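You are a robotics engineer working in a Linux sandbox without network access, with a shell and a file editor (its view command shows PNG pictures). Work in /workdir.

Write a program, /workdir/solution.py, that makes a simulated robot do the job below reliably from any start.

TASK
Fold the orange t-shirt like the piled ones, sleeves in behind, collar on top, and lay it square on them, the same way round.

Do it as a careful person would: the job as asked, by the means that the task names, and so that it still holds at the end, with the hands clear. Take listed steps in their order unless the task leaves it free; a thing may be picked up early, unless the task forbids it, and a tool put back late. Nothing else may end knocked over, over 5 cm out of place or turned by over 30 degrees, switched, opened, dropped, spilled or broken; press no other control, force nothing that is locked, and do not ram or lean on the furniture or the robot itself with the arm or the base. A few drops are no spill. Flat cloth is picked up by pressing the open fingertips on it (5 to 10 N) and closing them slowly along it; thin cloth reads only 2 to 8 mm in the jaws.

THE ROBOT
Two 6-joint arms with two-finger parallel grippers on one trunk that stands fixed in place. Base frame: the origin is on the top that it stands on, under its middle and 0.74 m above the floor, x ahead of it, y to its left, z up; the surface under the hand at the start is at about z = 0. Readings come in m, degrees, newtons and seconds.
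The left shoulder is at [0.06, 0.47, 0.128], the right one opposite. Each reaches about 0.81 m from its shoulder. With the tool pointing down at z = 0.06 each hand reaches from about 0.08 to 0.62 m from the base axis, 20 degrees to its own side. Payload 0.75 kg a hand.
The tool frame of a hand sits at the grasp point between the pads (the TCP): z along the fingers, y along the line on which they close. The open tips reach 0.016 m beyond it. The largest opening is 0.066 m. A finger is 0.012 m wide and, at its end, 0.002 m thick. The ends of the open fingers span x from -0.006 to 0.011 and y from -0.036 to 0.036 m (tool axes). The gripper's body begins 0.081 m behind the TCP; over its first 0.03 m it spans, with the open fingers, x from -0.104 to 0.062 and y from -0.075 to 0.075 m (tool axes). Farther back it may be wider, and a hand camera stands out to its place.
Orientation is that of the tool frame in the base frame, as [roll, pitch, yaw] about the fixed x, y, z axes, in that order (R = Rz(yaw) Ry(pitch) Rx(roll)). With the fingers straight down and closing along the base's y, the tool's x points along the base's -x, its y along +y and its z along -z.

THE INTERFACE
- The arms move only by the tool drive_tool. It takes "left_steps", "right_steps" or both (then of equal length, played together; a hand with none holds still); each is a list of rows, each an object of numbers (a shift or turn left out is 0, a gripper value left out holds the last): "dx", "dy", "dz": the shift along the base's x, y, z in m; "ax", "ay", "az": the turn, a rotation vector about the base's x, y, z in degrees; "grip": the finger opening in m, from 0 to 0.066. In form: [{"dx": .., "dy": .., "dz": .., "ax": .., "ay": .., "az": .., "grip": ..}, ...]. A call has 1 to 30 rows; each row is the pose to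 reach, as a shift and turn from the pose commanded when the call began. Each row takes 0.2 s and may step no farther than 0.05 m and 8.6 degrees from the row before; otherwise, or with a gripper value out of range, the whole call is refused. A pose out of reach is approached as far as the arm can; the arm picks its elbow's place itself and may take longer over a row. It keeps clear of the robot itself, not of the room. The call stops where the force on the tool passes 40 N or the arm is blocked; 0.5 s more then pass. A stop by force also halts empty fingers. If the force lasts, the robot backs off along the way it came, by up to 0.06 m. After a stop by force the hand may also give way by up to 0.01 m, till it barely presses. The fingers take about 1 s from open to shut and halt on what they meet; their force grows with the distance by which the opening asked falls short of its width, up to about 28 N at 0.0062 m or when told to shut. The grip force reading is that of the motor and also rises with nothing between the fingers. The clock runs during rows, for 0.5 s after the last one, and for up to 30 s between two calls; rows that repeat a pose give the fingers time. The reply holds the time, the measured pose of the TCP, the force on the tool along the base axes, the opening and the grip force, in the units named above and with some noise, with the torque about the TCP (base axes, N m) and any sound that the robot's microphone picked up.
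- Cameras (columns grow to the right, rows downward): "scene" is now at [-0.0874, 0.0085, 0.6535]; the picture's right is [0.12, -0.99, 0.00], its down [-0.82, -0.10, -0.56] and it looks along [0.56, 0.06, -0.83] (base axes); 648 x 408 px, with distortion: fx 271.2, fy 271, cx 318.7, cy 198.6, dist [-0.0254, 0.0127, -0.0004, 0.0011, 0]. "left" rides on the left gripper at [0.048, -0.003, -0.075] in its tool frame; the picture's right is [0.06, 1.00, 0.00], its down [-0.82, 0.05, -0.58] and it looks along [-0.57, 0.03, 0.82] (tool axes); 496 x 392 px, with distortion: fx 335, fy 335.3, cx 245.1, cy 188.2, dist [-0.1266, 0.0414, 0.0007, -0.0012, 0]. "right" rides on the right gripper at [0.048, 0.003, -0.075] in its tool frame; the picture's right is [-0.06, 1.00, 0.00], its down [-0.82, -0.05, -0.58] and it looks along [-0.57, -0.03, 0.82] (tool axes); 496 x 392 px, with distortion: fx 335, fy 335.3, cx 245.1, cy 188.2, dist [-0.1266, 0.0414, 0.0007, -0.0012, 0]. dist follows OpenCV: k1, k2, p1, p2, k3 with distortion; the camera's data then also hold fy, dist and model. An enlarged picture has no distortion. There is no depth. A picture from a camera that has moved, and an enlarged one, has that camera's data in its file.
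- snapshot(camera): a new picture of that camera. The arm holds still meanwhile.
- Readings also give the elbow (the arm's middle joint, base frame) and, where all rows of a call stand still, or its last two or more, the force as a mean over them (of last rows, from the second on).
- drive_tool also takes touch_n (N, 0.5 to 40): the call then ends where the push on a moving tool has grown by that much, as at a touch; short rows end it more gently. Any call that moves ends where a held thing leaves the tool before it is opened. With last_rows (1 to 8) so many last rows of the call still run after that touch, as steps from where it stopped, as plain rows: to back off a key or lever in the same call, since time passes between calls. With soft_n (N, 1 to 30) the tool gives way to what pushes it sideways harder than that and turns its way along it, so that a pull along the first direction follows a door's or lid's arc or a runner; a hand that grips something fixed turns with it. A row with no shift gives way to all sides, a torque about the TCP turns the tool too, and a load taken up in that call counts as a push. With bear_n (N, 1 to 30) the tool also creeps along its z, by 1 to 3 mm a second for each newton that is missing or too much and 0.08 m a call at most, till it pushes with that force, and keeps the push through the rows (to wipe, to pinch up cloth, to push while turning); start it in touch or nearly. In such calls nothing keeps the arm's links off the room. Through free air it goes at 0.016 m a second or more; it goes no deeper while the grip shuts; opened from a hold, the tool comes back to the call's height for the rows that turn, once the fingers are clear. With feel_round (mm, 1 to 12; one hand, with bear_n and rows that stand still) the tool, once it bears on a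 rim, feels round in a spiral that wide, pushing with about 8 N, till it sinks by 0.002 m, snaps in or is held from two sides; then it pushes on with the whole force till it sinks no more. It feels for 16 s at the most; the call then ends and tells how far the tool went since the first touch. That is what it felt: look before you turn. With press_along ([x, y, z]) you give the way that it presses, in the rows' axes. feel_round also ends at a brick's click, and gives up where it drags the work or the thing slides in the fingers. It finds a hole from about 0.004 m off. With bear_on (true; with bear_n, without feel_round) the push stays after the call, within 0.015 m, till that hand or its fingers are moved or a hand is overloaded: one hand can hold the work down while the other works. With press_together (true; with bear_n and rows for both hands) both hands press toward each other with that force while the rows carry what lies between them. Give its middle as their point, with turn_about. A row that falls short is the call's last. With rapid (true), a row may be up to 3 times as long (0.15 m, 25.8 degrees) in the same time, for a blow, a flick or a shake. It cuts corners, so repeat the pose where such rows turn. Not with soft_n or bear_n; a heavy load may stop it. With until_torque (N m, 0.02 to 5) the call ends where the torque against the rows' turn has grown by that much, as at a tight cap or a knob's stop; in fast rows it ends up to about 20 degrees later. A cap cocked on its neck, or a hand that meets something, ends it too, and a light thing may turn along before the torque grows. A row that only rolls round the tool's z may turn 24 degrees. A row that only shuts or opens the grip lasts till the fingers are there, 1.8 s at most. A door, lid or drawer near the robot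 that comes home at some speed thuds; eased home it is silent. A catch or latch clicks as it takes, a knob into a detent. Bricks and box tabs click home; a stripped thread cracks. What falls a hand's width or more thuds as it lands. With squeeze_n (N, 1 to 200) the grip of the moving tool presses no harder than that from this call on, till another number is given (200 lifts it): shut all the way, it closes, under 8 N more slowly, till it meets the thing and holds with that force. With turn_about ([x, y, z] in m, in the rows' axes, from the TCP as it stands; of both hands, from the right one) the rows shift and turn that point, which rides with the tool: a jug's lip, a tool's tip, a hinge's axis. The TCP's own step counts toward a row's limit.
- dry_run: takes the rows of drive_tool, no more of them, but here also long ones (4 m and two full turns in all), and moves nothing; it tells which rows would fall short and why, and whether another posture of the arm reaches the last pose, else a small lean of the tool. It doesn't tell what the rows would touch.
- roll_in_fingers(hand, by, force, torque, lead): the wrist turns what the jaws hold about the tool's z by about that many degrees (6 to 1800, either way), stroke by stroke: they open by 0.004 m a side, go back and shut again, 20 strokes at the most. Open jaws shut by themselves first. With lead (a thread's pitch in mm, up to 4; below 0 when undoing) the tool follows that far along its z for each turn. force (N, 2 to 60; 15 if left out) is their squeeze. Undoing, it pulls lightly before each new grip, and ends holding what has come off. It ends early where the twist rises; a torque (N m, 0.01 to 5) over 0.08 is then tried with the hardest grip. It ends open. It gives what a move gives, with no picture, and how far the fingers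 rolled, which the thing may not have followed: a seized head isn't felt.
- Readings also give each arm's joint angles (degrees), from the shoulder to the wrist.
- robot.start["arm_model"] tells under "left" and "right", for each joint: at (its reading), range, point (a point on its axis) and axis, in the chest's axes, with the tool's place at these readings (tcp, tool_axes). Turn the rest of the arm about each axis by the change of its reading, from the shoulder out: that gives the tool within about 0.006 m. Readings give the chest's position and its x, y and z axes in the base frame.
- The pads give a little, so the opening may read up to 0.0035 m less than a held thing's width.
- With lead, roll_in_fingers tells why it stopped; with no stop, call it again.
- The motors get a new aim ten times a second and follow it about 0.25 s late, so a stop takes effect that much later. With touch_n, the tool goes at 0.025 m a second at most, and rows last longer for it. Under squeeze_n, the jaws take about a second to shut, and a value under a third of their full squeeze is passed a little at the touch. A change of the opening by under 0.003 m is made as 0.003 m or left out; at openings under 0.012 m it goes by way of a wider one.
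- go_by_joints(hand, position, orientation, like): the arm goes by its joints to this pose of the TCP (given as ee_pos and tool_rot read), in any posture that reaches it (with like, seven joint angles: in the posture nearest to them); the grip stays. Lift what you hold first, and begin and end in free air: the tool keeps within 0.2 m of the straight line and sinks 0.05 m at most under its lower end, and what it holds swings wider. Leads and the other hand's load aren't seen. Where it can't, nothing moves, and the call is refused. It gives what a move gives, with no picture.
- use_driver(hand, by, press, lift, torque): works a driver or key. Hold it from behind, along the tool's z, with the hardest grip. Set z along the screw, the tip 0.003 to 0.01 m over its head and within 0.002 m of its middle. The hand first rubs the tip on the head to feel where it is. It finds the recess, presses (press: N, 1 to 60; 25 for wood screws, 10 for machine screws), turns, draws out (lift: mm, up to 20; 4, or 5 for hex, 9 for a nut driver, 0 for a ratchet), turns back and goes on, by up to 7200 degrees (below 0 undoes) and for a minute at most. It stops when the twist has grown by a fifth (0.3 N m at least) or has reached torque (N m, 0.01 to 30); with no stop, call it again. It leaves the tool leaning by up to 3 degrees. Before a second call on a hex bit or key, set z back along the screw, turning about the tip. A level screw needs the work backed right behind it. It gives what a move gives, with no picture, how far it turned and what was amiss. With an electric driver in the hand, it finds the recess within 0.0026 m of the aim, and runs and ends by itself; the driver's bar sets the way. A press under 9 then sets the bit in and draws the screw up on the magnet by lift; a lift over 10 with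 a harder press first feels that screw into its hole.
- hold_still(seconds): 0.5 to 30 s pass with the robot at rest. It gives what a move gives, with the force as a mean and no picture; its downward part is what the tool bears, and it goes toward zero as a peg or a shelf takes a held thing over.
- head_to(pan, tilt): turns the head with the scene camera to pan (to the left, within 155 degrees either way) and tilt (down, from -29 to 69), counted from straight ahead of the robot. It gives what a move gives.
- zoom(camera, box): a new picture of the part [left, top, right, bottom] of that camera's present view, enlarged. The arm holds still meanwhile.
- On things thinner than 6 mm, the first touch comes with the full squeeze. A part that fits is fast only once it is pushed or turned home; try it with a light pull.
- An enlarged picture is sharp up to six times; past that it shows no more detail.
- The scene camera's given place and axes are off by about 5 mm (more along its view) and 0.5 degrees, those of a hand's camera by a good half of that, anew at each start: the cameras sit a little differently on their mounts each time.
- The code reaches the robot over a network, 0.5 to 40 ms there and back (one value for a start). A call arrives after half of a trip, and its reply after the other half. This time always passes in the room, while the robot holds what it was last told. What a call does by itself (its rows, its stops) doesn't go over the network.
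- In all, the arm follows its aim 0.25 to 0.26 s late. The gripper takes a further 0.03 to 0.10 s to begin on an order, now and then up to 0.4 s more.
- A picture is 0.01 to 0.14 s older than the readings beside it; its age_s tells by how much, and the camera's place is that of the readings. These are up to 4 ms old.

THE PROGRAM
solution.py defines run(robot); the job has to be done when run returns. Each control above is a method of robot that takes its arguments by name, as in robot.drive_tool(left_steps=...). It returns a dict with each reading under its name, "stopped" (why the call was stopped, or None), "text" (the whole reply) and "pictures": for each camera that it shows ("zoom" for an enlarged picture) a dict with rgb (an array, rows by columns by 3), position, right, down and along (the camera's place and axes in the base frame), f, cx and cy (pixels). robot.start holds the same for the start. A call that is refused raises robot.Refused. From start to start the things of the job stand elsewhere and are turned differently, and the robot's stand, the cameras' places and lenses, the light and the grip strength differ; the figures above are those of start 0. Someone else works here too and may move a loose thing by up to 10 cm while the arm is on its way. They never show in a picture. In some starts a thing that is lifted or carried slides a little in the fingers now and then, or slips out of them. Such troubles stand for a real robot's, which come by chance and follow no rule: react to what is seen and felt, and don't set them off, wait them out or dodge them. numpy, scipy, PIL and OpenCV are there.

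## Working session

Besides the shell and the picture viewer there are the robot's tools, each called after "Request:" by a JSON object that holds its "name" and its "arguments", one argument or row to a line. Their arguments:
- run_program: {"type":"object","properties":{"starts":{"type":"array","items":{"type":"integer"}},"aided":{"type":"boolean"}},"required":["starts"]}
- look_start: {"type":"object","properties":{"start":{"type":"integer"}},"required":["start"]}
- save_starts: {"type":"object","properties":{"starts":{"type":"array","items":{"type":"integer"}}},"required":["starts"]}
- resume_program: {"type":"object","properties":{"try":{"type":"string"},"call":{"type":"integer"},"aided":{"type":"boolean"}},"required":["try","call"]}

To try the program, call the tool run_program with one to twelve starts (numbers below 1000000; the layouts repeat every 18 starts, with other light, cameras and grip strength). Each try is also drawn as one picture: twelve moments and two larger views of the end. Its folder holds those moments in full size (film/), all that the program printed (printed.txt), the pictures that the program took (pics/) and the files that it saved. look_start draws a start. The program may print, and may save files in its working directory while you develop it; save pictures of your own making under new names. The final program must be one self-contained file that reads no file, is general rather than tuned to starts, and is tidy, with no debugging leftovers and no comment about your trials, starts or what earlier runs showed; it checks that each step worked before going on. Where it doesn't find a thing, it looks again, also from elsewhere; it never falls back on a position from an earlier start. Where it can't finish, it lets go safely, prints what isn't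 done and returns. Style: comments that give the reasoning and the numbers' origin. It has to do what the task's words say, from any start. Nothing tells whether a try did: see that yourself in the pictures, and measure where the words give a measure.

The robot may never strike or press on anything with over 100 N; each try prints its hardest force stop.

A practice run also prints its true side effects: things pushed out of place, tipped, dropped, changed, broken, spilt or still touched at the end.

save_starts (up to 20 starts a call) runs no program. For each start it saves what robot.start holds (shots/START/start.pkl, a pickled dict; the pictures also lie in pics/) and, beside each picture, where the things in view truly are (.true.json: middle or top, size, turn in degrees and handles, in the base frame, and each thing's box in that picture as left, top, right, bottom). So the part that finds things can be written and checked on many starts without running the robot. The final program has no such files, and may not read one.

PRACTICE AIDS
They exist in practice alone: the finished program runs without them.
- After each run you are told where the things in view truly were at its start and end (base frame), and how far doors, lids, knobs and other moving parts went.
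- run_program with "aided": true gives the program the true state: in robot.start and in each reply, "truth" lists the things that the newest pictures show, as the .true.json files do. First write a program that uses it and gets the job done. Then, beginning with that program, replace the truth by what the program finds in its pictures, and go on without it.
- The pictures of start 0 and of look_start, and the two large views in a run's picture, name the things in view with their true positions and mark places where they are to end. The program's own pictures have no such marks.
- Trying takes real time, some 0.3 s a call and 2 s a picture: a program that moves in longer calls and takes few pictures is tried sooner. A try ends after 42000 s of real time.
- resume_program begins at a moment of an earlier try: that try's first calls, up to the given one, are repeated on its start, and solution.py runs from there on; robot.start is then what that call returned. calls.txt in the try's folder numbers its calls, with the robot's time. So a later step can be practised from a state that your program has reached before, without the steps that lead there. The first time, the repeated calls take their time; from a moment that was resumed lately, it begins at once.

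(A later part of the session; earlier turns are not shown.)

```bash
cd /workdir && sed -n 380,730p dev/sol.py
```

```text
        apart = {h: spread / 2 * unit(azimuth(held[h] - np.mean(list(held.values()), 0))) for h in spots}
        turn = wrap(goal.angle - now.angle)
        path = []
        for f in (0.25, 0.5, 0.75, 1):
            frame = Frame(now.origin + f * (goal.origin - now.origin), now.angle + f * turn)
            path.append({h: arms.pose(h, at(frame.world(held[h] + min(1, 2 * f) * apart[h]), arms.tip(h)[2]), pointing(yaw + f * turn), (1, 1))
                         for h in spots})
        arms.follow(path, speed=0.15, bear_n=3, press_along=PRESS_DOWN)
        self.park()

    def close_up(self, hand, point, z=0.006):
        return Plan(self.picture(hand), z, point - 0.12, point + 0.12, 0.001)

    def viewing(self, xy, z, rot):
        """Where the fingertips stand, at height z, for the hand's camera to have xy between them in its picture."""
        eye, ray = rot.apply([0.048, 0, -0.075 - TIP]), rot.apply([-0.45, 0, 0.89])
        ahead = (eye - ray * (z + eye[2]) / ray[2])[:2]
        return at(xy - ahead * min(1.0, 0.05 / max(np.linalg.norm(ahead), 1e-6)), z)

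    def aim(self, grips, opening):
        arms = self.arms
        centre = lambda g: g.point + (opening / 2 - g.deep) * g.out
        rot = {h: arms.touching(h, centre(g), leaned(g.wish, g.tilt, azimuth(-g.out))) for h, g in grips.items()}
        probe = {h: g.point - (0.0 if g.end is None else 0.012 * g.end) for h, g in grips.items()}
        view = {h: self.viewing(centre(g), 0.04, rot[h]) for h, g in grips.items()}
        arms.follow([{h: arms.pose(h, view[h] - 0.1 * rot[h].apply(UP), rot[h], (1, 1)) for h in grips}], speed=0.24, grip=opening)
        far = {h: self.close_up(h, g.point).edge(probe[h], g.out, 0.045, 0.05) for h, g in grips.items()}
        arms.follow([{h: tcp(view[h], rot[h]) for h in grips}], speed=0.24)
        poses = {}
        for h, g in grips.items():
            plan = self.close_up(h, g.point)
            near = plan.edge(probe[h], g.out, 0.035, 0.04)
            slope = 0.0 if None in (near, far[h]) else float(np.clip((far[h] - near) / 0.1, -0.15, 0.15))
            g.point = g.point + (near or 0.0) * g.out
            along = None if g.end is None else plan.edge(g.point - (g.deep - 0.008) * g.out, g.end, 0.02, 0.06)
            if along is not None:
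                g.point = g.point + (along - g.margin) * g.end
            note('  aim', h, 'far', far[h] and round(far[h], 4), 'near', near and round(near, 4), 'tilt', round(np.degrees(slope), 1), 'along', along and round(along, 4))
            poses[h] = (centre(g) - 0.036 * slope * g.out, leaned(rot[h], np.degrees(slope), azimuth(g.out)))
        return poses

    def grasp(self, grips):
        arms, force = self.arms, P['press']
        opening = max(g.deep for g in grips.values()) + 0.013
        for _ in range(3):
            poses = self.aim(grips, opening)
            for z in (0.03, 0.003):
                arms.follow([{h: tcp(at(xy, z + opening / 2 * np.radians(grips[h].tilt)), rot) for h, (xy, rot) in poses.items()}], speed=0.1)
            self.bear(grips, force, 4)
            for h in grips:
                self.picture(h)
            for width in (opening / 2, 0.0):
                arms.still(grips, [{'grip': width}], bear_n=force, press_along=PRESS_DOWN)
            weak = [h for h in grips if arms.last[h + '_gripper_force'] < 20]
            if weak:
                arms.still(weak, [{'grip': 0.0}])
            for h in grips:
                self.picture(h)
            grips = {h: g for h, g in grips.items() if arms.width(h) < 0.0008}
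            if not grips:
                return
            note('  MISSED', list(grips))
            arms.follow([arms.shifted(grips, 0.04 * UP)])
            for g in grips.values():
                g.tilt += 4
        raise Failed('missed')

    def carry(self, path, speed=0.2):
        if self.arms.follow(path, speed=speed):
            raise Failed(self.arms.last['stopped'])
        self.picture()

    def release(self, hands, sweep=None):
        arms = self.arms
        arms.still(hands, [{'grip': 0.035 if sweep is None else 0.02}])
        if sweep is not None:
            arms.follow([arms.shifted(hands, sweep)], speed=0.1)
            arms.follow([arms.shifted(hands, 0.06 * UP)], grip=0.035)
        else:
            arms.follow([{h: (arms.pos(h) - arms.rot(h).apply(0.05 * UP) + 0.02 * UP, None) for h in hands}], grip=0.035)

    def find_pile(self, top=PILE_TOP):
        near = np.array([0.4, -0.6]) if self.pile is None else self.pile.origin
        self.robot.head_to(pan=0.6 * azimuth(near), tilt=46)
        plan = Plan(self.picture(), top)
        mask = min(plan.blobs(), key=lambda b: np.linalg.norm(plan.xy[b].mean(0) - near))
        fit, share = fit_outline(PILED, plan.rim(mask, averted=True), range(-30, 31, 15), plan.xy[mask].mean(0))
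        if self.pile is None or abs(wrap(fit.angle - self.pile.angle)) < 30:
            self.pile = fit
        note('pile', self.pile, share, getattr(self.robot, 'piles', ''))
        self.robot.head_to(pan=0, tilt=50)
        return self.pile

    def shove(self, goal):
        arms, now = self.arms, self.pile
        turn = np.radians(wrap(goal.angle - now.angle))
        chord = now.local(goal.origin)
        way = unit(azimuth(chord) - np.degrees(turn) / 2)
        length = np.linalg.norm(chord) / np.sinc(turn / 2 / np.pi)
        axis = int(abs(way[1]) > abs(way[0]))
        normal = np.sign(way[axis]) * np.eye(2)[axis]
        along = np.array([normal[1], -normal[0]])
        depth = PILE_HALF[axis] + 0.006
        offset = (0.045 * turn / length - depth * (way @ along)) / (way @ normal)
        offset = np.clip(offset, 0.045 - PILE_HALF[1 - axis], PILE_HALF[1 - axis] - 0.045)
        note('  shove', now, goal, normal, offset)

        def pose(f, gap, z):
            frame = Frame(now.world(f * length * np.sinc(f * turn / 2 / np.pi) * unit(azimuth(way) + np.degrees(f * turn) / 2)), now.angle + np.degrees(f * turn))
            yaw = frame.angle + azimuth(normal)
            return {'right': arms.pose('right', at(frame.world(offset * along - (depth + gap) * normal), z), leaned(pointing(yaw), 10, yaw), (1000, 1))}
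        arms.follow([{'right': (at(arms.pos('right'), max(0.14, arms.pos('right')[2])), None)}, pose(0, 0.03, 0.12), pose(0, 0.03, 0.008)], speed=0.24, grip=0.066)
        self.bear(['right'], 4)
        z = arms.tip('right')[2]
        arms.follow([pose(f, 0, z) for f in np.linspace(0, 1, 6)], speed=0.1, bear_n=4, press_along=PRESS_DOWN)
        arms.follow([pose(1, 0.03, 0.02), pose(1, 0.04, 0.13)])
        self.pile = goal
        self.park(['right'])

    def move_pile(self, goal, top, near, turn):
        for _ in range(5):
            now = self.find_pile(top)
            way, angle = goal.origin - now.origin, wrap(goal.angle - now.angle)
            if np.linalg.norm(way) < near and abs(angle) < turn:
                return
            part = 0.55 if np.linalg.norm(way) > 0.3 else 1.0
            self.shove(Frame(now.origin + part * way, now.angle + part * angle))
        raise Failed('pile')

    def pinch(self, spot, yaw):
        arms = self.arms
        rot = arms.touching('left', spot, pointing(yaw))
        force = 2.0
        arms.follow([{'left': tcp(at(spot, 0.05), rot)}], speed=0.24, grip=0.04)
        for _ in range(4):
            arms.follow([{'left': tcp(at(spot, 0.013), rot)}], speed=0.1)
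            self.bear(['left'], force, 6)
            for width in (0.02, 0.0):
                arms.still(['left'], [{'grip': width}])
            self.picture('left')
            note('  pinch', force, arms.width('left'))
            if 0.001 < arms.width('left') < 0.0047:
                return
            force = force + 1 if arms.width('left') < 0.001 else max(1.5, force - 1)
            arms.still(['left'], [{'grip': 0.04}])
            arms.follow([arms.shifted(['left'], 0.02 * UP)])
        raise Failed('shoulder')

    def make_room(self):
        loose = self.loose_shirt()
        self.slide(loose, Frame((0.30, 0.02), -19), {'left': (0.037, 0.38), 'right': (0.035, 0.019)}, loose.angle)
        if self.pile.world(PILED)[:, 1].max() > -0.33:
            self.home = self.find_pile()
            self.move_pile(Frame(self.home.origin - (0, 0.14), self.home.angle), PILE_TOP, 0.05, 20)

    def first_side(self):
        arms, s = self.arms, P['s']
        loose = self.loose_shirt()
        edge = Frame(loose.origin, loose.angle - 59)
        if s > 0.13:
            self.grasp({'left': Grip(edge.world((s, 0)), -edge.y, pointing(edge.angle), edge.x, 0.028, 0.024)})
        elif s > 0:
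            self.pinch(edge.world((s, 0.02)), edge.angle + 90)
        else:
            self.pinch(loose.world((0.008, 0.023)), loose.angle + 19)
        flap = {'left': 0.055 + 0.83 * s if s else 0.045, 'right': 0.08}
        span = 0.596 - 0.55 * s if s else 0.6
        self.carry([arms.shifted(['left'], 0.06 * UP), {'left': (arms.pos('left') + [0, 0.12 + 0.9 * s, 0.15 + 0.4 * s], pointing(-80 if s > 0.13 else -40))}])
        self.grasp({'right': Grip(loose.world((0.045, -0.094)), unit(loose.angle - 96), pointing(loose.angle - 6), unit(loose.angle - 6))})
        fold = 0.165
        y = {'left': span - 0.3 + 0.25 * s, 'right': -0.3 + 0.25 * s}

        def tips(x, z, lean, slack=0.0, flipped=0.0):
            poses = {}
            for h in HANDS:
                f = min(flap[h], 0.08)
                tip = np.array([fold + x(f), y[h] * (1 - slack), z(f)]) + (flap[h] - f) * np.array([-np.sin(np.radians(lean)), 0, np.cos(np.radians(lean))])
                poses[h] = arms.pose(h, tip, pointing(-90 + (55 * flipped if h == 'left' and s > 0.13 else 0)), (1, 5))
            return poses

        def sheet(x, z, lean=0, slack=0.0):
            return tips(lambda f: x - f * np.sin(np.radians(lean)), lambda f: z + f * np.cos(np.radians(lean)), lean, slack)
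        self.carry([arms.shifted(HANDS, 0.05 * UP), sheet(0.17, 0.19, slack=0.17), sheet(0.22, 0.32), sheet(0.32, 0.46), sheet(0.42 - 0.12 * s, 0.51 - 0.15 * s)])
        self.robot.head_to(pan=0, tilt=25)
        self.picture()
        self.robot.head_to(pan=0, tilt=50)
        stop = P['stop']
        self.carry([sheet(0.385, 0.41, 5), sheet(0.09, 0.13, 25), tips(lambda f: 0.5 * stop - 0.008 - f, lambda f: stop, 30)])
        self.carry([tips(lambda f: 0.0, lambda f: max(0.9 * f + 0.005, 0.6 * stop), -5, flipped=0.2),
                    tips(lambda f: 0.6 * f, lambda f: 0.5 * f + 0.01, -52, flipped=0.65), tips(lambda f: f - 0.01, lambda f: 0.018, -90, flipped=1)])
        self.release(HANDS)
        self.park()

    def sleeve(self):
        arms = self.arms
        for end in (P['flip'], 0.05, None):
            shape = self.shape(90, straight=0.33)
            if shape.length < 0.64 or shape.area < 0.235:
                raise Failed('not flat')
            y, low, _ = shape.profile(1)
            lower = (y > y[0] + 0.04) & (y < y[0] + 0.36)
            fold = shape.high[0] * y + np.median((low - shape.high[0] * y)[lower])
            beyond = ndimage.uniform_filter1d(fold - low, 3) * (y > y[0] + 0.36)
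            note('  sleeve sticks out', beyond.max(), 'at', shape.collar[1] - y[np.argmax(beyond)])
            if beyond.max() < 0.02 or end is None or P['s'] > 0.13:
                return shape
            k = int(np.median(np.flatnonzero(beyond > 0.5 * beyond.max())))
            out, wish = -shape.outward(1), pointing(shape.frame.angle - 90)
            deep = float(np.clip(beyond[k] - 0.018, 0.014, 0.022))
            base = shape.frame.world((fold[k], y[k]))
            self.grasp({'left': Grip(base + beyond[k] * out, out, wish, deep=deep)})
            base = base + ((arms.tip('left')[:2] - base) @ shape.frame.y) * shape.frame.y
            tip = lambda x, z: {'left': arms.pose('left', at(base - x * out, z), wish)}
            self.carry([tip(-0.5 * beyond[k], 0.04), tip(0.25 * end, 0.03 + 0.4 * end), tip(0.72 * end, 0.03 + 0.25 * end), tip(end, 0.025)])
            self.release(['left'])
            self.park(['left'])

    def second_side(self, shape):
        arms, top, hem = self.arms, 'left', 'right'
        frame = shape.frame
        x, _, head = shape.profile(0)
        station = min(shape.collar[0] + P['far_u'], x[-1] - 0.025)
        near = np.abs(x - station + 0.01) < 0.025
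        line = np.polyfit(x[near], head[near], 1)
        out = frame.angle + np.clip(90 + np.degrees(np.arctan(line[0])), 45, 65)
        yaws = {top: out - 90, hem: frame.angle + 90}
        self.grasp({top: Grip(frame.world((station, np.polyval(line, station))), unit(out), pointing(yaws[top])),
                    hem: Grip(shape.edge_point(1, shape.end(1, False) + 0.018), shape.outward(1), pointing(yaws[hem]), -frame.y)})
        # the fold line: origin at its shoulder end
        y = shape.collar[1] - 0.04
        aim = {top: (shape.collar[0] - shape.side(-1, y)) / 2 + 0.21, hem: 0.28}
        ends = frame.world([(shape.side(-1, y) + aim[top], y), (shape.side(-1, shape.foot) + aim[hem], shape.foot)])
        line = Frame(ends[0], azimuth(ends[0] - ends[1]) - 90)
        held = {h: line.local(arms.tip(h)) for h in HANDS}
        turn = {top: 2 * wrap(line.angle - out), hem: 0.0}
        pull = {top: P['top_pull'], hem: 0.87}
        note('  flap', held, turn, aim)
        more = dict.fromkeys(HANDS, 0.0)

        def tips(across, up, f, z=0.018):
            place = lambda h: line.world((across * held[h][0] * (pull[h] if across < 0 else 1) - more[h], held[h][1]))
            return {h: arms.pose(h, at(place(h), z + up * held[h][0]), pointing(yaws[h] + f * turn[h]), (1, 1)) for h in HANDS}
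        self.carry([tips(0.95, 0.15, 0.05), tips(0.55, 0.55, 0.25), tips(0, 0.8, 0.5), tips(-0.35, 0.45, 0.75), tips(-0.6, 0.13, 1)])
        plan = Plan(self.picture(), 0.008)
        stations, widths = [], []
        for y in np.arange(-0.06, -0.62, -0.03):
            ends = [plan.edge(line.world((x, y)), side * line.x, 0.06, 0.09) for x, side in ((0, 1), (-0.28, -1))]
            if None not in ends:
                stations.append(y)
                widths.append(0.28 + sum(ends))
        note('  widths', np.round(stations, 2), np.round(widths, 3))
        if len(stations) >= 8:
            width = fit_line(np.array(stations), np.array(widths))
            for h, y in ((top, -0.06), (hem, -0.6)):
                more[h] = float(np.clip(2 * (np.polyval(width, y) + 0.004 - aim[h]), 0, 0.6 * held[h][0]))
        else:
            more = {h: 0.3 * held[h][0] for h in HANDS}
        note('  more', more)
        self.carry([tips(-0.6, 0, 1)])
        self.release(HANDS)
        self.park()

    def line_up(self):
        shape = self.shape(90)
        middle = lambda y: ((shape.side(1, y) + shape.side(-1, y)) / 2, y)
        now = Frame(shape.frame.world(middle(shape.foot)), shape.frame.angle)
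        self.slide(now, Frame((0.305, -0.035), -4), {'left': (0, shape.length - 0.12), 'right': (0, 0.05)}, now.angle, 0.014,
                   spread=float(np.clip(0.69 - shape.length, 0.005, 0.03)))

    def collar_line(self, plan, frame, guess, stations, reach):
        found = [plan.edge(frame.world((guess - np.interp(abs(u), *HEAD.T), u)), frame.x, reach, reach) for u in stations]
        found = [f for f in found if f is not None]
        note('  collar line', round(guess, 3), np.round(found, 3))
        return guess + np.median(found) if len(found) >= 3 else None

    def halve(self):
        arms = self.arms
        shape = self.shape(86)
        along, grips = shape.frame.y, {}
        wish = pointing(shape.frame.angle)
        for h, sign in zip(HANDS, (-1, 1)):
            y = shape.end(sign, False)
            grips[h] = Grip(shape.frame.world((shape.side(sign, y + 0.04) - sign * 0.022, y)), -along, wish, shape.outward(sign), 0.022, P['hem_deep'], 9)
        self.grasp(grips)
        frame = Frame((arms.tip('left') + arms.tip('right')) / 2, azimuth(along))
        side = {h: frame.local(arms.tip(h))[1] for h in HANDS}
        tips = lambda x, z, stiff=(1, 3): {h: arms.pose(h, at(frame.world((x, side[h])), z), wish, stiff) for h in HANDS}
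        apex, back = P['apex'], -0.22 - frame.origin[1]
        self.carry([tips(-0.01, 0.05), tips(0.6 * back, 0.5 * apex), tips(back, apex)])
        guess = back + 0.455 - (apex - 0.38) * 1.1
        collar = self.collar_line(Plan(self.picture(), 0.006), frame, guess, np.arange(-0.12, 0.121, 0.015), 0.1) or guess
        goal = collar - P['short']
        self.carry([tips(goal - 0.33, 0.33), tips(goal - 0.16, 0.19, (1, 2)), tips(goal - 0.035, 0.06, (1, 1))])
        seen = [self.collar_line(self.close_up(h, frame.world((collar, side[h]))), frame, collar, side[h] + np.sign(side[h]) * np.arange(-0.06, 0.011, 0.01), 0.04)
                for h in HANDS]
        goal = np.mean([c for c in seen if c is not None] or [collar]) - P['short']
        self.carry([tips(goal, 0.024, (1, 1))], 0.1)
        for h in HANDS:
            self.picture(h)
        self.release(HANDS, at(P['hem_sweep'] * along, 0.01) if P['hem_sweep'] else None)
        self.park()

    def aside(self):
        shape = self.shape(86, 0.012)
        self.slide(shape.frame, Frame((0.315, 0.262), 13), {'left': (0.06, 0.095), 'right': (-0.06, -0.12)}, shape.frame.angle, 0.022)

    def fetch(self):
        self.home = self.home or self.find_pile()
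        self.move_pile(Frame((0.39, -0.165), np.clip(self.home.angle + 25, 10, 15)), PILE_TOP, 0.025, 8)

    def place(self):
        arms, pile = self.arms, self.pile
        shape = self.shape(103, 0.012)
        frame, deep, margin = shape.frame, P['deep'], 0.028
        sign = {'left': 1, 'right': -1}
        # the motor sides face each other, so the hands lean apart
        wish = lambda h, angle, apart: leaned(pointing(angle + 90 + sign[h] * 90), apart, angle + 90 + sign[h] * 90)
        grips = {}
        for h in HANDS:
            y = shape.end(sign[h], False)
            grips[h] = Grip(frame.world((shape.side(sign[h], y + 0.04) - sign[h] * margin, y)), -frame.y, wish(h, frame.angle, 0 if h == 'left' else 24),
                            shape.outward(sign[h]), margin, deep, P['fold_tilt'])
        self.grasp(grips)
        start = Frame((arms.tip('left') + arms.tip('right')) / 2, frame.angle)
        span = np.linalg.norm(arms.tip('left') - arms.tip('right'))
        hang = shape.length - deep
        end = Frame(pile.world((-0.182 + deep - P['over'], 0)), pile.angle + 90)

        def tips(where, y, z, tilt=0.0):
            return {h: arms.pose(h, at(where.world((sign[h] * span / 2, y)), z), leaned(wish(h, where.angle, 12), tilt, where.angle - 90)) for h in HANDS}
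        high = hang + PILE_TOP + 0.035
        self.carry([tips(start, 0.01, 0.06), tips(start, 0.07, 0.24), tips(start, 0.1, high)])
        first, last = Frame(start.world((0, 0.1)), start.angle), Frame(end.world((0, -hang - P['beyond'])), end.angle)
        turn = wrap(last.angle - first.angle)
        self.carry([tips(Frame(first.origin + f * (last.origin - first.origin), first.angle + f * turn), 0, high) for f in (0.25, 0.5, 0.75, 1)], 0.15)
        over = lambda x, z, tilt=P['end_tilt']: tips(end, -x, PILE_TOP + z, tilt)
        self.carry([over(hang + P['beyond'] - 0.01, hang + 0.005), over(0.83 * hang, 0.9 * hang), over(0.52 * hang, 0.63 * hang)], 0.12)
        self.carry([over(0.2 * hang, 0.31 * hang), over(0.03, 0.06)], 0.12)
        for h in HANDS:
            self.picture(h)
        self.carry([over(0, 0.018)], 0.1)
        for h in HANDS:
            self.picture(h)
        self.release(HANDS, at(-P['sweep'] * pile.x, 0.006) if P['sweep'] else None)
        self.park()
        self.picture()
        self.robot.zoom(camera='scene', box=[280, 100, 520, 320])

    def restore(self):
        self.move_pile(self.home, 0.055, 0.022, 12)
```

```bash
cd /workdir && cat dev/rig.py dev/wrap_012.py dev/mock.py dev/t2.py; ls dev runs | head -150; nproc
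```

```text
import sys,os,time,traceback,numpy as np
sys.path.insert(0,'/workdir/dev')
def log(*a):
    with open('log.txt','a') as f: print(*a,file=f)
def start_no(): return int(os.getcwd().split('start')[-1].split('_')[0])
class Spy:
    """logs every call"""
    def __init__(s,r): s._r=r; s.start=r.start; s.Refused=r.Refused; s.t0=time.time(); s.n=0; s.truth={}; s.piles=''
    def __getattr__(s,name):
        f=getattr(s._r,name)
        def g(**k):
            r=f(**k); s.n+=1
            for t in r.get('truth',[]): s.truth.setdefault(t['name'],t)
            if r.get('truth'): s.piles=[(t['centre'],t['yaw']+90) for t in r['truth'] if 'folded' in t['name']]
            who=[fr.name for fr in traceback.extract_stack()[-6:-1] if fr.name not in('drive','follow','still','run','<dictcomp>','<module>','picture')][-2:]
            if name=='drive_tool':
                hs=[h for h in('left','right') if h+'_steps' in k]
                log(f"{s.n:3d} {'.'.join(who):22s} t={r['t']} ({time.time()-s.t0:.0f}s)",' | '.join(f"{h[0].upper()} {np.round(np.array(r[h+'_ee_pos'])*1000).astype(int)} Fz {r[h+'_wrist_force'][2]} w {r[h+'_width']*1000:.1f}/{r[h+'_gripper_force']:.0f}" for h in hs),r['stopped'] or '')
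                extra=[l for l in r['text'].split('\n') if l and not l.startswith(('t:','left_','right_','chest','head','stopped')) and 'joints allow' not in l and 'stops so far' not in l]
                if extra: log('      >',' '.join(extra)[:260])
            elif name in('snapshot','zoom'): log(f"{s.n:3d}   [{k['camera'] if name=='snapshot' else 'zoom'}]")
            return r
        return g
import sys; sys.path.insert(0,'/workdir/dev')
import rig, sol_012 as sol, traceback, numpy as np
V={0:dict(),
   1:dict(hem_sweep=0,sweep=0),
   3:dict(deep=0.04,fold_tilt=9),
   5:dict(),
   6:dict(fold_tilt=15,deep=0.026),
   9:dict(hem_sweep=0),
   13:dict(s=0.06),
   17:dict(s=0.06,hem_sweep=0,deep=0.04),
   8:dict(s=0.10),
   2:dict(s=0),
   10:dict(s=0,deep=0.04),
   4:dict(s=0,hem_sweep=0,sweep=0.02)}
def run(robot):
    n=rig.start_no(); sol.note=rig.log; sol.P.update(V.get(n,{})); rig.log(sol.P)
    spy=rig.Spy(robot); job=sol.Job(spy)
    try:
        job.park(); job.find_pile(); job.make_room()
        job.first_side(); job.second_side(job.sleeve()); job.line_up(); job.halve(); job.aside(); job.fetch(); job.place(); job.restore()
    except Exception:
        rig.log(traceback.format_exc()); job.picture()
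import sys,pickle,numpy as np,cv2
sys.path.insert(0,'/workdir/dev')
from scipy.spatial.transform import Rotation as Rot
def ik(sh,p,R):
    w=p-R.apply([0,0,0.2])-sh; az=np.arctan2(w[1],w[0]); r=np.hypot(w[0],w[1]); d=np.linalg.norm(w); a,b=0.306,0.30
    if d>a+b-0.005: return 'far %.3f'%d
    el=np.degrees(np.pi-np.arccos((a*a+b*b-d*d)/(2*a*b))); up=np.arctan2(w[2],r)+np.arccos((a*a+d*d-b*b)/(2*a*d))
    j2=90-np.degrees(up)-10   # from vertical, approx offset
    fa=up-np.radians(el); f=np.array([np.cos(az)*np.cos(fa),np.sin(az)*np.cos(fa),np.sin(fa)]); z=R.apply([0,0,1])
    j6=np.degrees(np.arccos(np.clip(f@z,-1,1)))
    side=np.array([-np.sin(az),np.cos(az),0]); n=np.cross(f,z); n/=np.linalg.norm(n)+1e-9
    j5=np.degrees(np.arctan2(np.cross(side,n)@f,side@n)); y=R.apply([0,1,0]); j7=np.degrees(np.arctan2(np.cross(n,y)@z,n@y))
    out=[]
    if j6>120: out.append('pitch %.0f'%j6)
    if j6<15: out.append('wrist straight %.0f'%j6)
    if abs(j7)>160: out.append('roll %.0f'%j7)
    if abs(j5)>120: out.append('j5 %.0f'%j5)
    if j2<-70 or el>165: out.append('j2 %.0f el %.0f'%(j2,el))
    return ' '.join(out)
BALLS=np.array([(-0.09,0,-0.112,0.03),(-0.05,0,-0.13,0.018),(0.05,0,-0.078,0.014)]+[(x,y,-0.093,0.018) for x in(-0.02,0.02) for y in(-0.06,-0.03,0,0.03,0.06)]+[(0,0,z,0.032) for z in(-0.13,-0.165,-0.2)]+[(0,0,-0.04,0.022)])
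def balls(sh,p,R):
    w=p-R.apply([0,0,0.2])-sh; az=np.arctan2(w[1],w[0]); r=np.hypot(w[0],w[1]); d=min(np.linalg.norm(w),0.6); a,b=0.306,0.30
    up=np.arctan2(w[2],r)+np.arccos((a*a+d*d-b*b)/(2*a*d)); el=a*np.array([np.cos(az)*np.cos(up),np.sin(az)*np.cos(up),np.sin(up)])
    arm=[(*(sh+el+(w-el)*f),0.035) for f in np.linspace(0,1,8)]
    return np.vstack([np.c_[p+R.apply(BALLS[:,:3]),BALLS[:,3]],arm])
class Mock:
    class Refused(Exception): pass
    def __init__(s,n=8):
        s.start=pickle.load(open(f'/workdir/shots/{n}/start.pkl','rb')); s.t=0; s.polys=[]
        s.p={h:np.array(s.start[h+'_ee_pos']) for h in('left','right')}; s.R={h:Rot.from_euler('xyz',s.start[h+'_tool_rot'],degrees=True) for h in s.p}
        s.w=dict.fromkeys(s.p,0.066); s.f=dict.fromkeys(s.p,0); s.head=(0,50)
    def reply(s):
        r=dict(stopped=None,text='',t=round(s.t,1))
        for h in s.p: r.update({h+'_ee_pos':s.p[h].copy(),h+'_tool_rot':s.R[h].as_euler('xyz',degrees=True),h+'_width':s.w[h],h+'_gripper_force':28,h+'_wrist_force':[0,0,s.f[h]]})
        return r
    def head_to(s,pan,tilt): s.head=(pan,tilt); s.t+=1; return s.reply()
    def zoom(s,**k): return s.reply()
    def hold_still(s,seconds): s.t+=seconds; return s.reply()
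    def drive_tool(s,**k):
        import traceback
        who='.'.join([f.name for f in traceback.extract_stack()[-6:-1] if f.name not in('drive','follow','still','<module>')][-2:])
        SH={h:np.array([0.06,0.47 if h=='left' else -0.47,0.128]) for h in s.p}
        base={h:(s.p[h],s.R[h]) for h in s.p}; hs=[h for h in s.p if k.get(h+'_steps')]; n=len(k[hs[0]+'_steps']); assert n<=30
        bad={h:[] for h in s.p}; gap=(9,); pole=(9,); low=(9,)
        for i in range(n):
            for h in hs:
                r=k[h+'_steps'][i]; p0,R0=base[h]
                p=p0+[r.get(a,0) for a in('dx','dy','dz')]; R=Rot.from_rotvec([r.get(a,0) for a in('ax','ay','az')],degrees=True)*R0
                assert np.linalg.norm(p-s.p[h])<=0.05 and np.degrees((R*s.R[h].inv()).magnitude())<=8.6
                s.p[h],s.R[h]=p,R
                if 'grip' in r: assert 0<=r['grip']<=0.066; s.w[h]=max(r['grip'],0.0025)
                e=ik(SH[h],p,R)
                if e: bad[h].append(f'{p.round(2)} {e}')
                s.f[h]=k.get('bear_n',0)
            B={h:balls(SH[h],s.p[h],s.R[h]) for h in s.p}; L,R_=B['left'],B['right']
            d=np.linalg.norm(L[:,None,:3]-R_[None,:,:3],axis=-1)-L[:,None,3]-R_[None,:,3]
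            gap=min(gap,(round(d.min(),3),np.unravel_index(d.argmin(),d.shape),tuple(s.p['left'].round(2)),tuple(s.p['right'].round(2))))
            for h in hs:
                d=np.hypot(B[h][:,0],B[h][:,1])-B[h][:,3]-np.where(B[h][:,2]<0.12,0.055,0.03); pole=min(pole,(round(d.min(),3),h,int(d.argmin()),tuple(s.p[h].round(2))))
                d=B[h][:13,2]-B[h][:13,3]; low=min(low,(round(d.min(),3),h,int(d.argmin()),tuple(s.p[h].round(2))))
        f=lambda t:str(t).replace('np.float64','').replace('np.int64','')
        for h in hs:
            if bad[h]: print('   !!',who,h,len(bad[h]),bad[h][0],'...',bad[h][-1])
        if gap[0]<0.035: print('   !! gap',who,f(gap))
        if pole[0]<0.03: print('   !! pole',who,f(pole))
        if low[0]<0.03: print('   !! low',who,f(low))
        s.t+=0.5+0.2*n; return s.reply()
    def snapshot(s,camera):
        c=dict(s.start['pictures'][camera])
        if camera=='scene':
            R=Rot.from_euler('ZY',s.head,degrees=True); c.update(along=R.apply([1,0,0]),right=R.apply([0,-1,0]),down=R.apply([0,0,-1]))
        else:
            R=s.R[camera]; c.update(position=s.p[camera]+R.apply([0.048,0,-0.075]),right=R.apply([0,1,0]),down=R.apply([-0.819,0,-0.574]),along=R.apply([-0.574,0,0.819]))
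        c.pop('dist'); H,W=c['rgb'].shape[:2]; u,v=np.meshgrid(np.arange(W),np.arange(H))
        d=c['along']+((u-c['cx'])/c['f'])[...,None]*c['right']+((v-c['cy'])/c['fy'])[...,None]*c['down']
        im=np.full((H,W,3),200,np.uint8)
        for poly,z in s.polys+getattr(s,'pile',[]):
            m=np.zeros((2400,2400),np.uint8); cv2.fillPoly(m,[((np.array(poly)+1.2)*1000).astype(np.int32)],1)
            t=(z-c['position'][2])/np.minimum(d[...,2],-1e-3); q=np.clip(((c['position']+t[...,None]*d)[...,:2]+1.2)*1000,0,2399).astype(int)
            im[m[q[...,1],q[...,0]]>0]=(200,100,52)
        c['rgb']=im; r=s.reply(); r['pictures']={camera:c}; return r
def strip(w0,w1,L):
    "x across, y to the collar (0 at the tips)"
    return np.array([(-w0,-L),(w1,-L),(w1,-0.036),(0.093,-0.017),(0.077,0),(0.04,-0.022),(-0.04,-0.022),(-0.077,0),(-0.093,-0.017),(-w0,-0.036)])
import sys; sys.path.insert(0,'/workdir/dev')
import mock,sol,rig; from sol import *
rig.log=print
half=np.array([(-0.143,-0.63),(0.2485,-0.63),(0.2485,-0.25),(0.31,-0.25),(0.373,-0.11),(0.214,0),(0.093,0.043),(0.077,0.06),(0.04,0.038),(-0.04,0.038),(-0.077,0.06),(-0.093,0.043),(-0.143,0.025)])
sleeve=np.array([(-0.1,0),(-0.2,-0.08),(-0.17,-0.22),(-0.1,-0.25)])
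for v,pile in [(dict(),Frame((0.47,-0.68),-19)),(dict(s=0.06),Frame((0.34,-0.56),19)),(dict(s=0),Frame((0.44,-0.41),0))]:
    P.update(v); print('=====',v)
    m=mock.Mock(); job=Job(rig.Spy(m) if len(sys.argv)>1 else m); m.pile=[(pile.world(PILED),0.039)]
    m.polys=[(Frame((0.44,-0.22 if pile.origin[1]<-0.5 else -0.02),5).world(LOOSE),0.006)]
    old,olds=job.slide,job.shove
    def slide(now,goal,*a,**k):
        old(now,goal,*a,**k); m.polys=[(goal.world(now.local(m.polys[0][0])),0.006)]
    def shove(goal): olds(goal); m.pile=[(goal.world(PILED),m.pile[0][1])]
    job.slide,job.shove=slide,shove
    job.park(); job.find_pile(); job.make_room(); job.first_side(); print('-- second')
    f=Frame((0.308,0.35),0); m.polys=[(f.world(half),0.006),(f.world(sleeve),0.006)]; job.sleeve(); m.polys.pop(); job.second_side(job.sleeve()); print('-- halve')
    m.polys=[(Frame((0.308,0.41),0).world(mock.strip(0.143,0.143,0.69)),0.006)]; job.line_up(); job.halve()
    m.polys=[(Frame((0.32,0.17),-4).world(mock.strip(0.143,0.143,0.36)),0.006)]
    for n in ('aside','fetch','place','restore'): print('--',n); getattr(job,n)(); m.pile=[(m.pile[0][0],0.055 if n=='place' else 0.039)]
    print('t',m.t)
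dev:
__pycache__
after.py
grid.py
lib.py
loosev.py
mock.py
mont.py
piles.py
rig.py
seg0.py
seg1.py
sheet.py
sol.py
sol_007.py
sol_008.py
sol_009.py
sol_010.py
sol_012.py
t1.py
t2.py
tilts.py
tops.py
util.py
wrap_010.py
wrap_012.py
wrap_013.py

runs:
002_start1
003_start0
004_start0
005_start1
005_start14
005_start17
005_start6
005_start9
006_start1
006_start13
006_start14
006_start3
006_start6
006_start8
007_start0
007_start1
007_start13
007_start17
007_start3
007_start6
007_start8
007_start9
008_start0
008_start1
008_start13
008_start17
008_start2
008_start3
008_start6
008_start8
008_start9
009_start0
009_start1
009_start13
009_start17
009_start2
009_start3
009_start6
009_start8
009_start9
010_start0
010_start1
010_start10
010_start11
010_start17
010_start2
010_start3
010_start4
010_start6
010_start7
010_start8
010_start9
011_start0
011_start1
011_start17
011_start4
011_start6
011_start9
012_start0
012_start1
012_start10
012_start13
012_start17
012_start2
012_start3
012_start4
012_start5
012_start6
012_start8
012_start9
013_start0
013_start1
013_start10
013_start13
013_start17
013_start2
013_start3
013_start4
013_start6
013_start7
013_start8
013_start9
2
```

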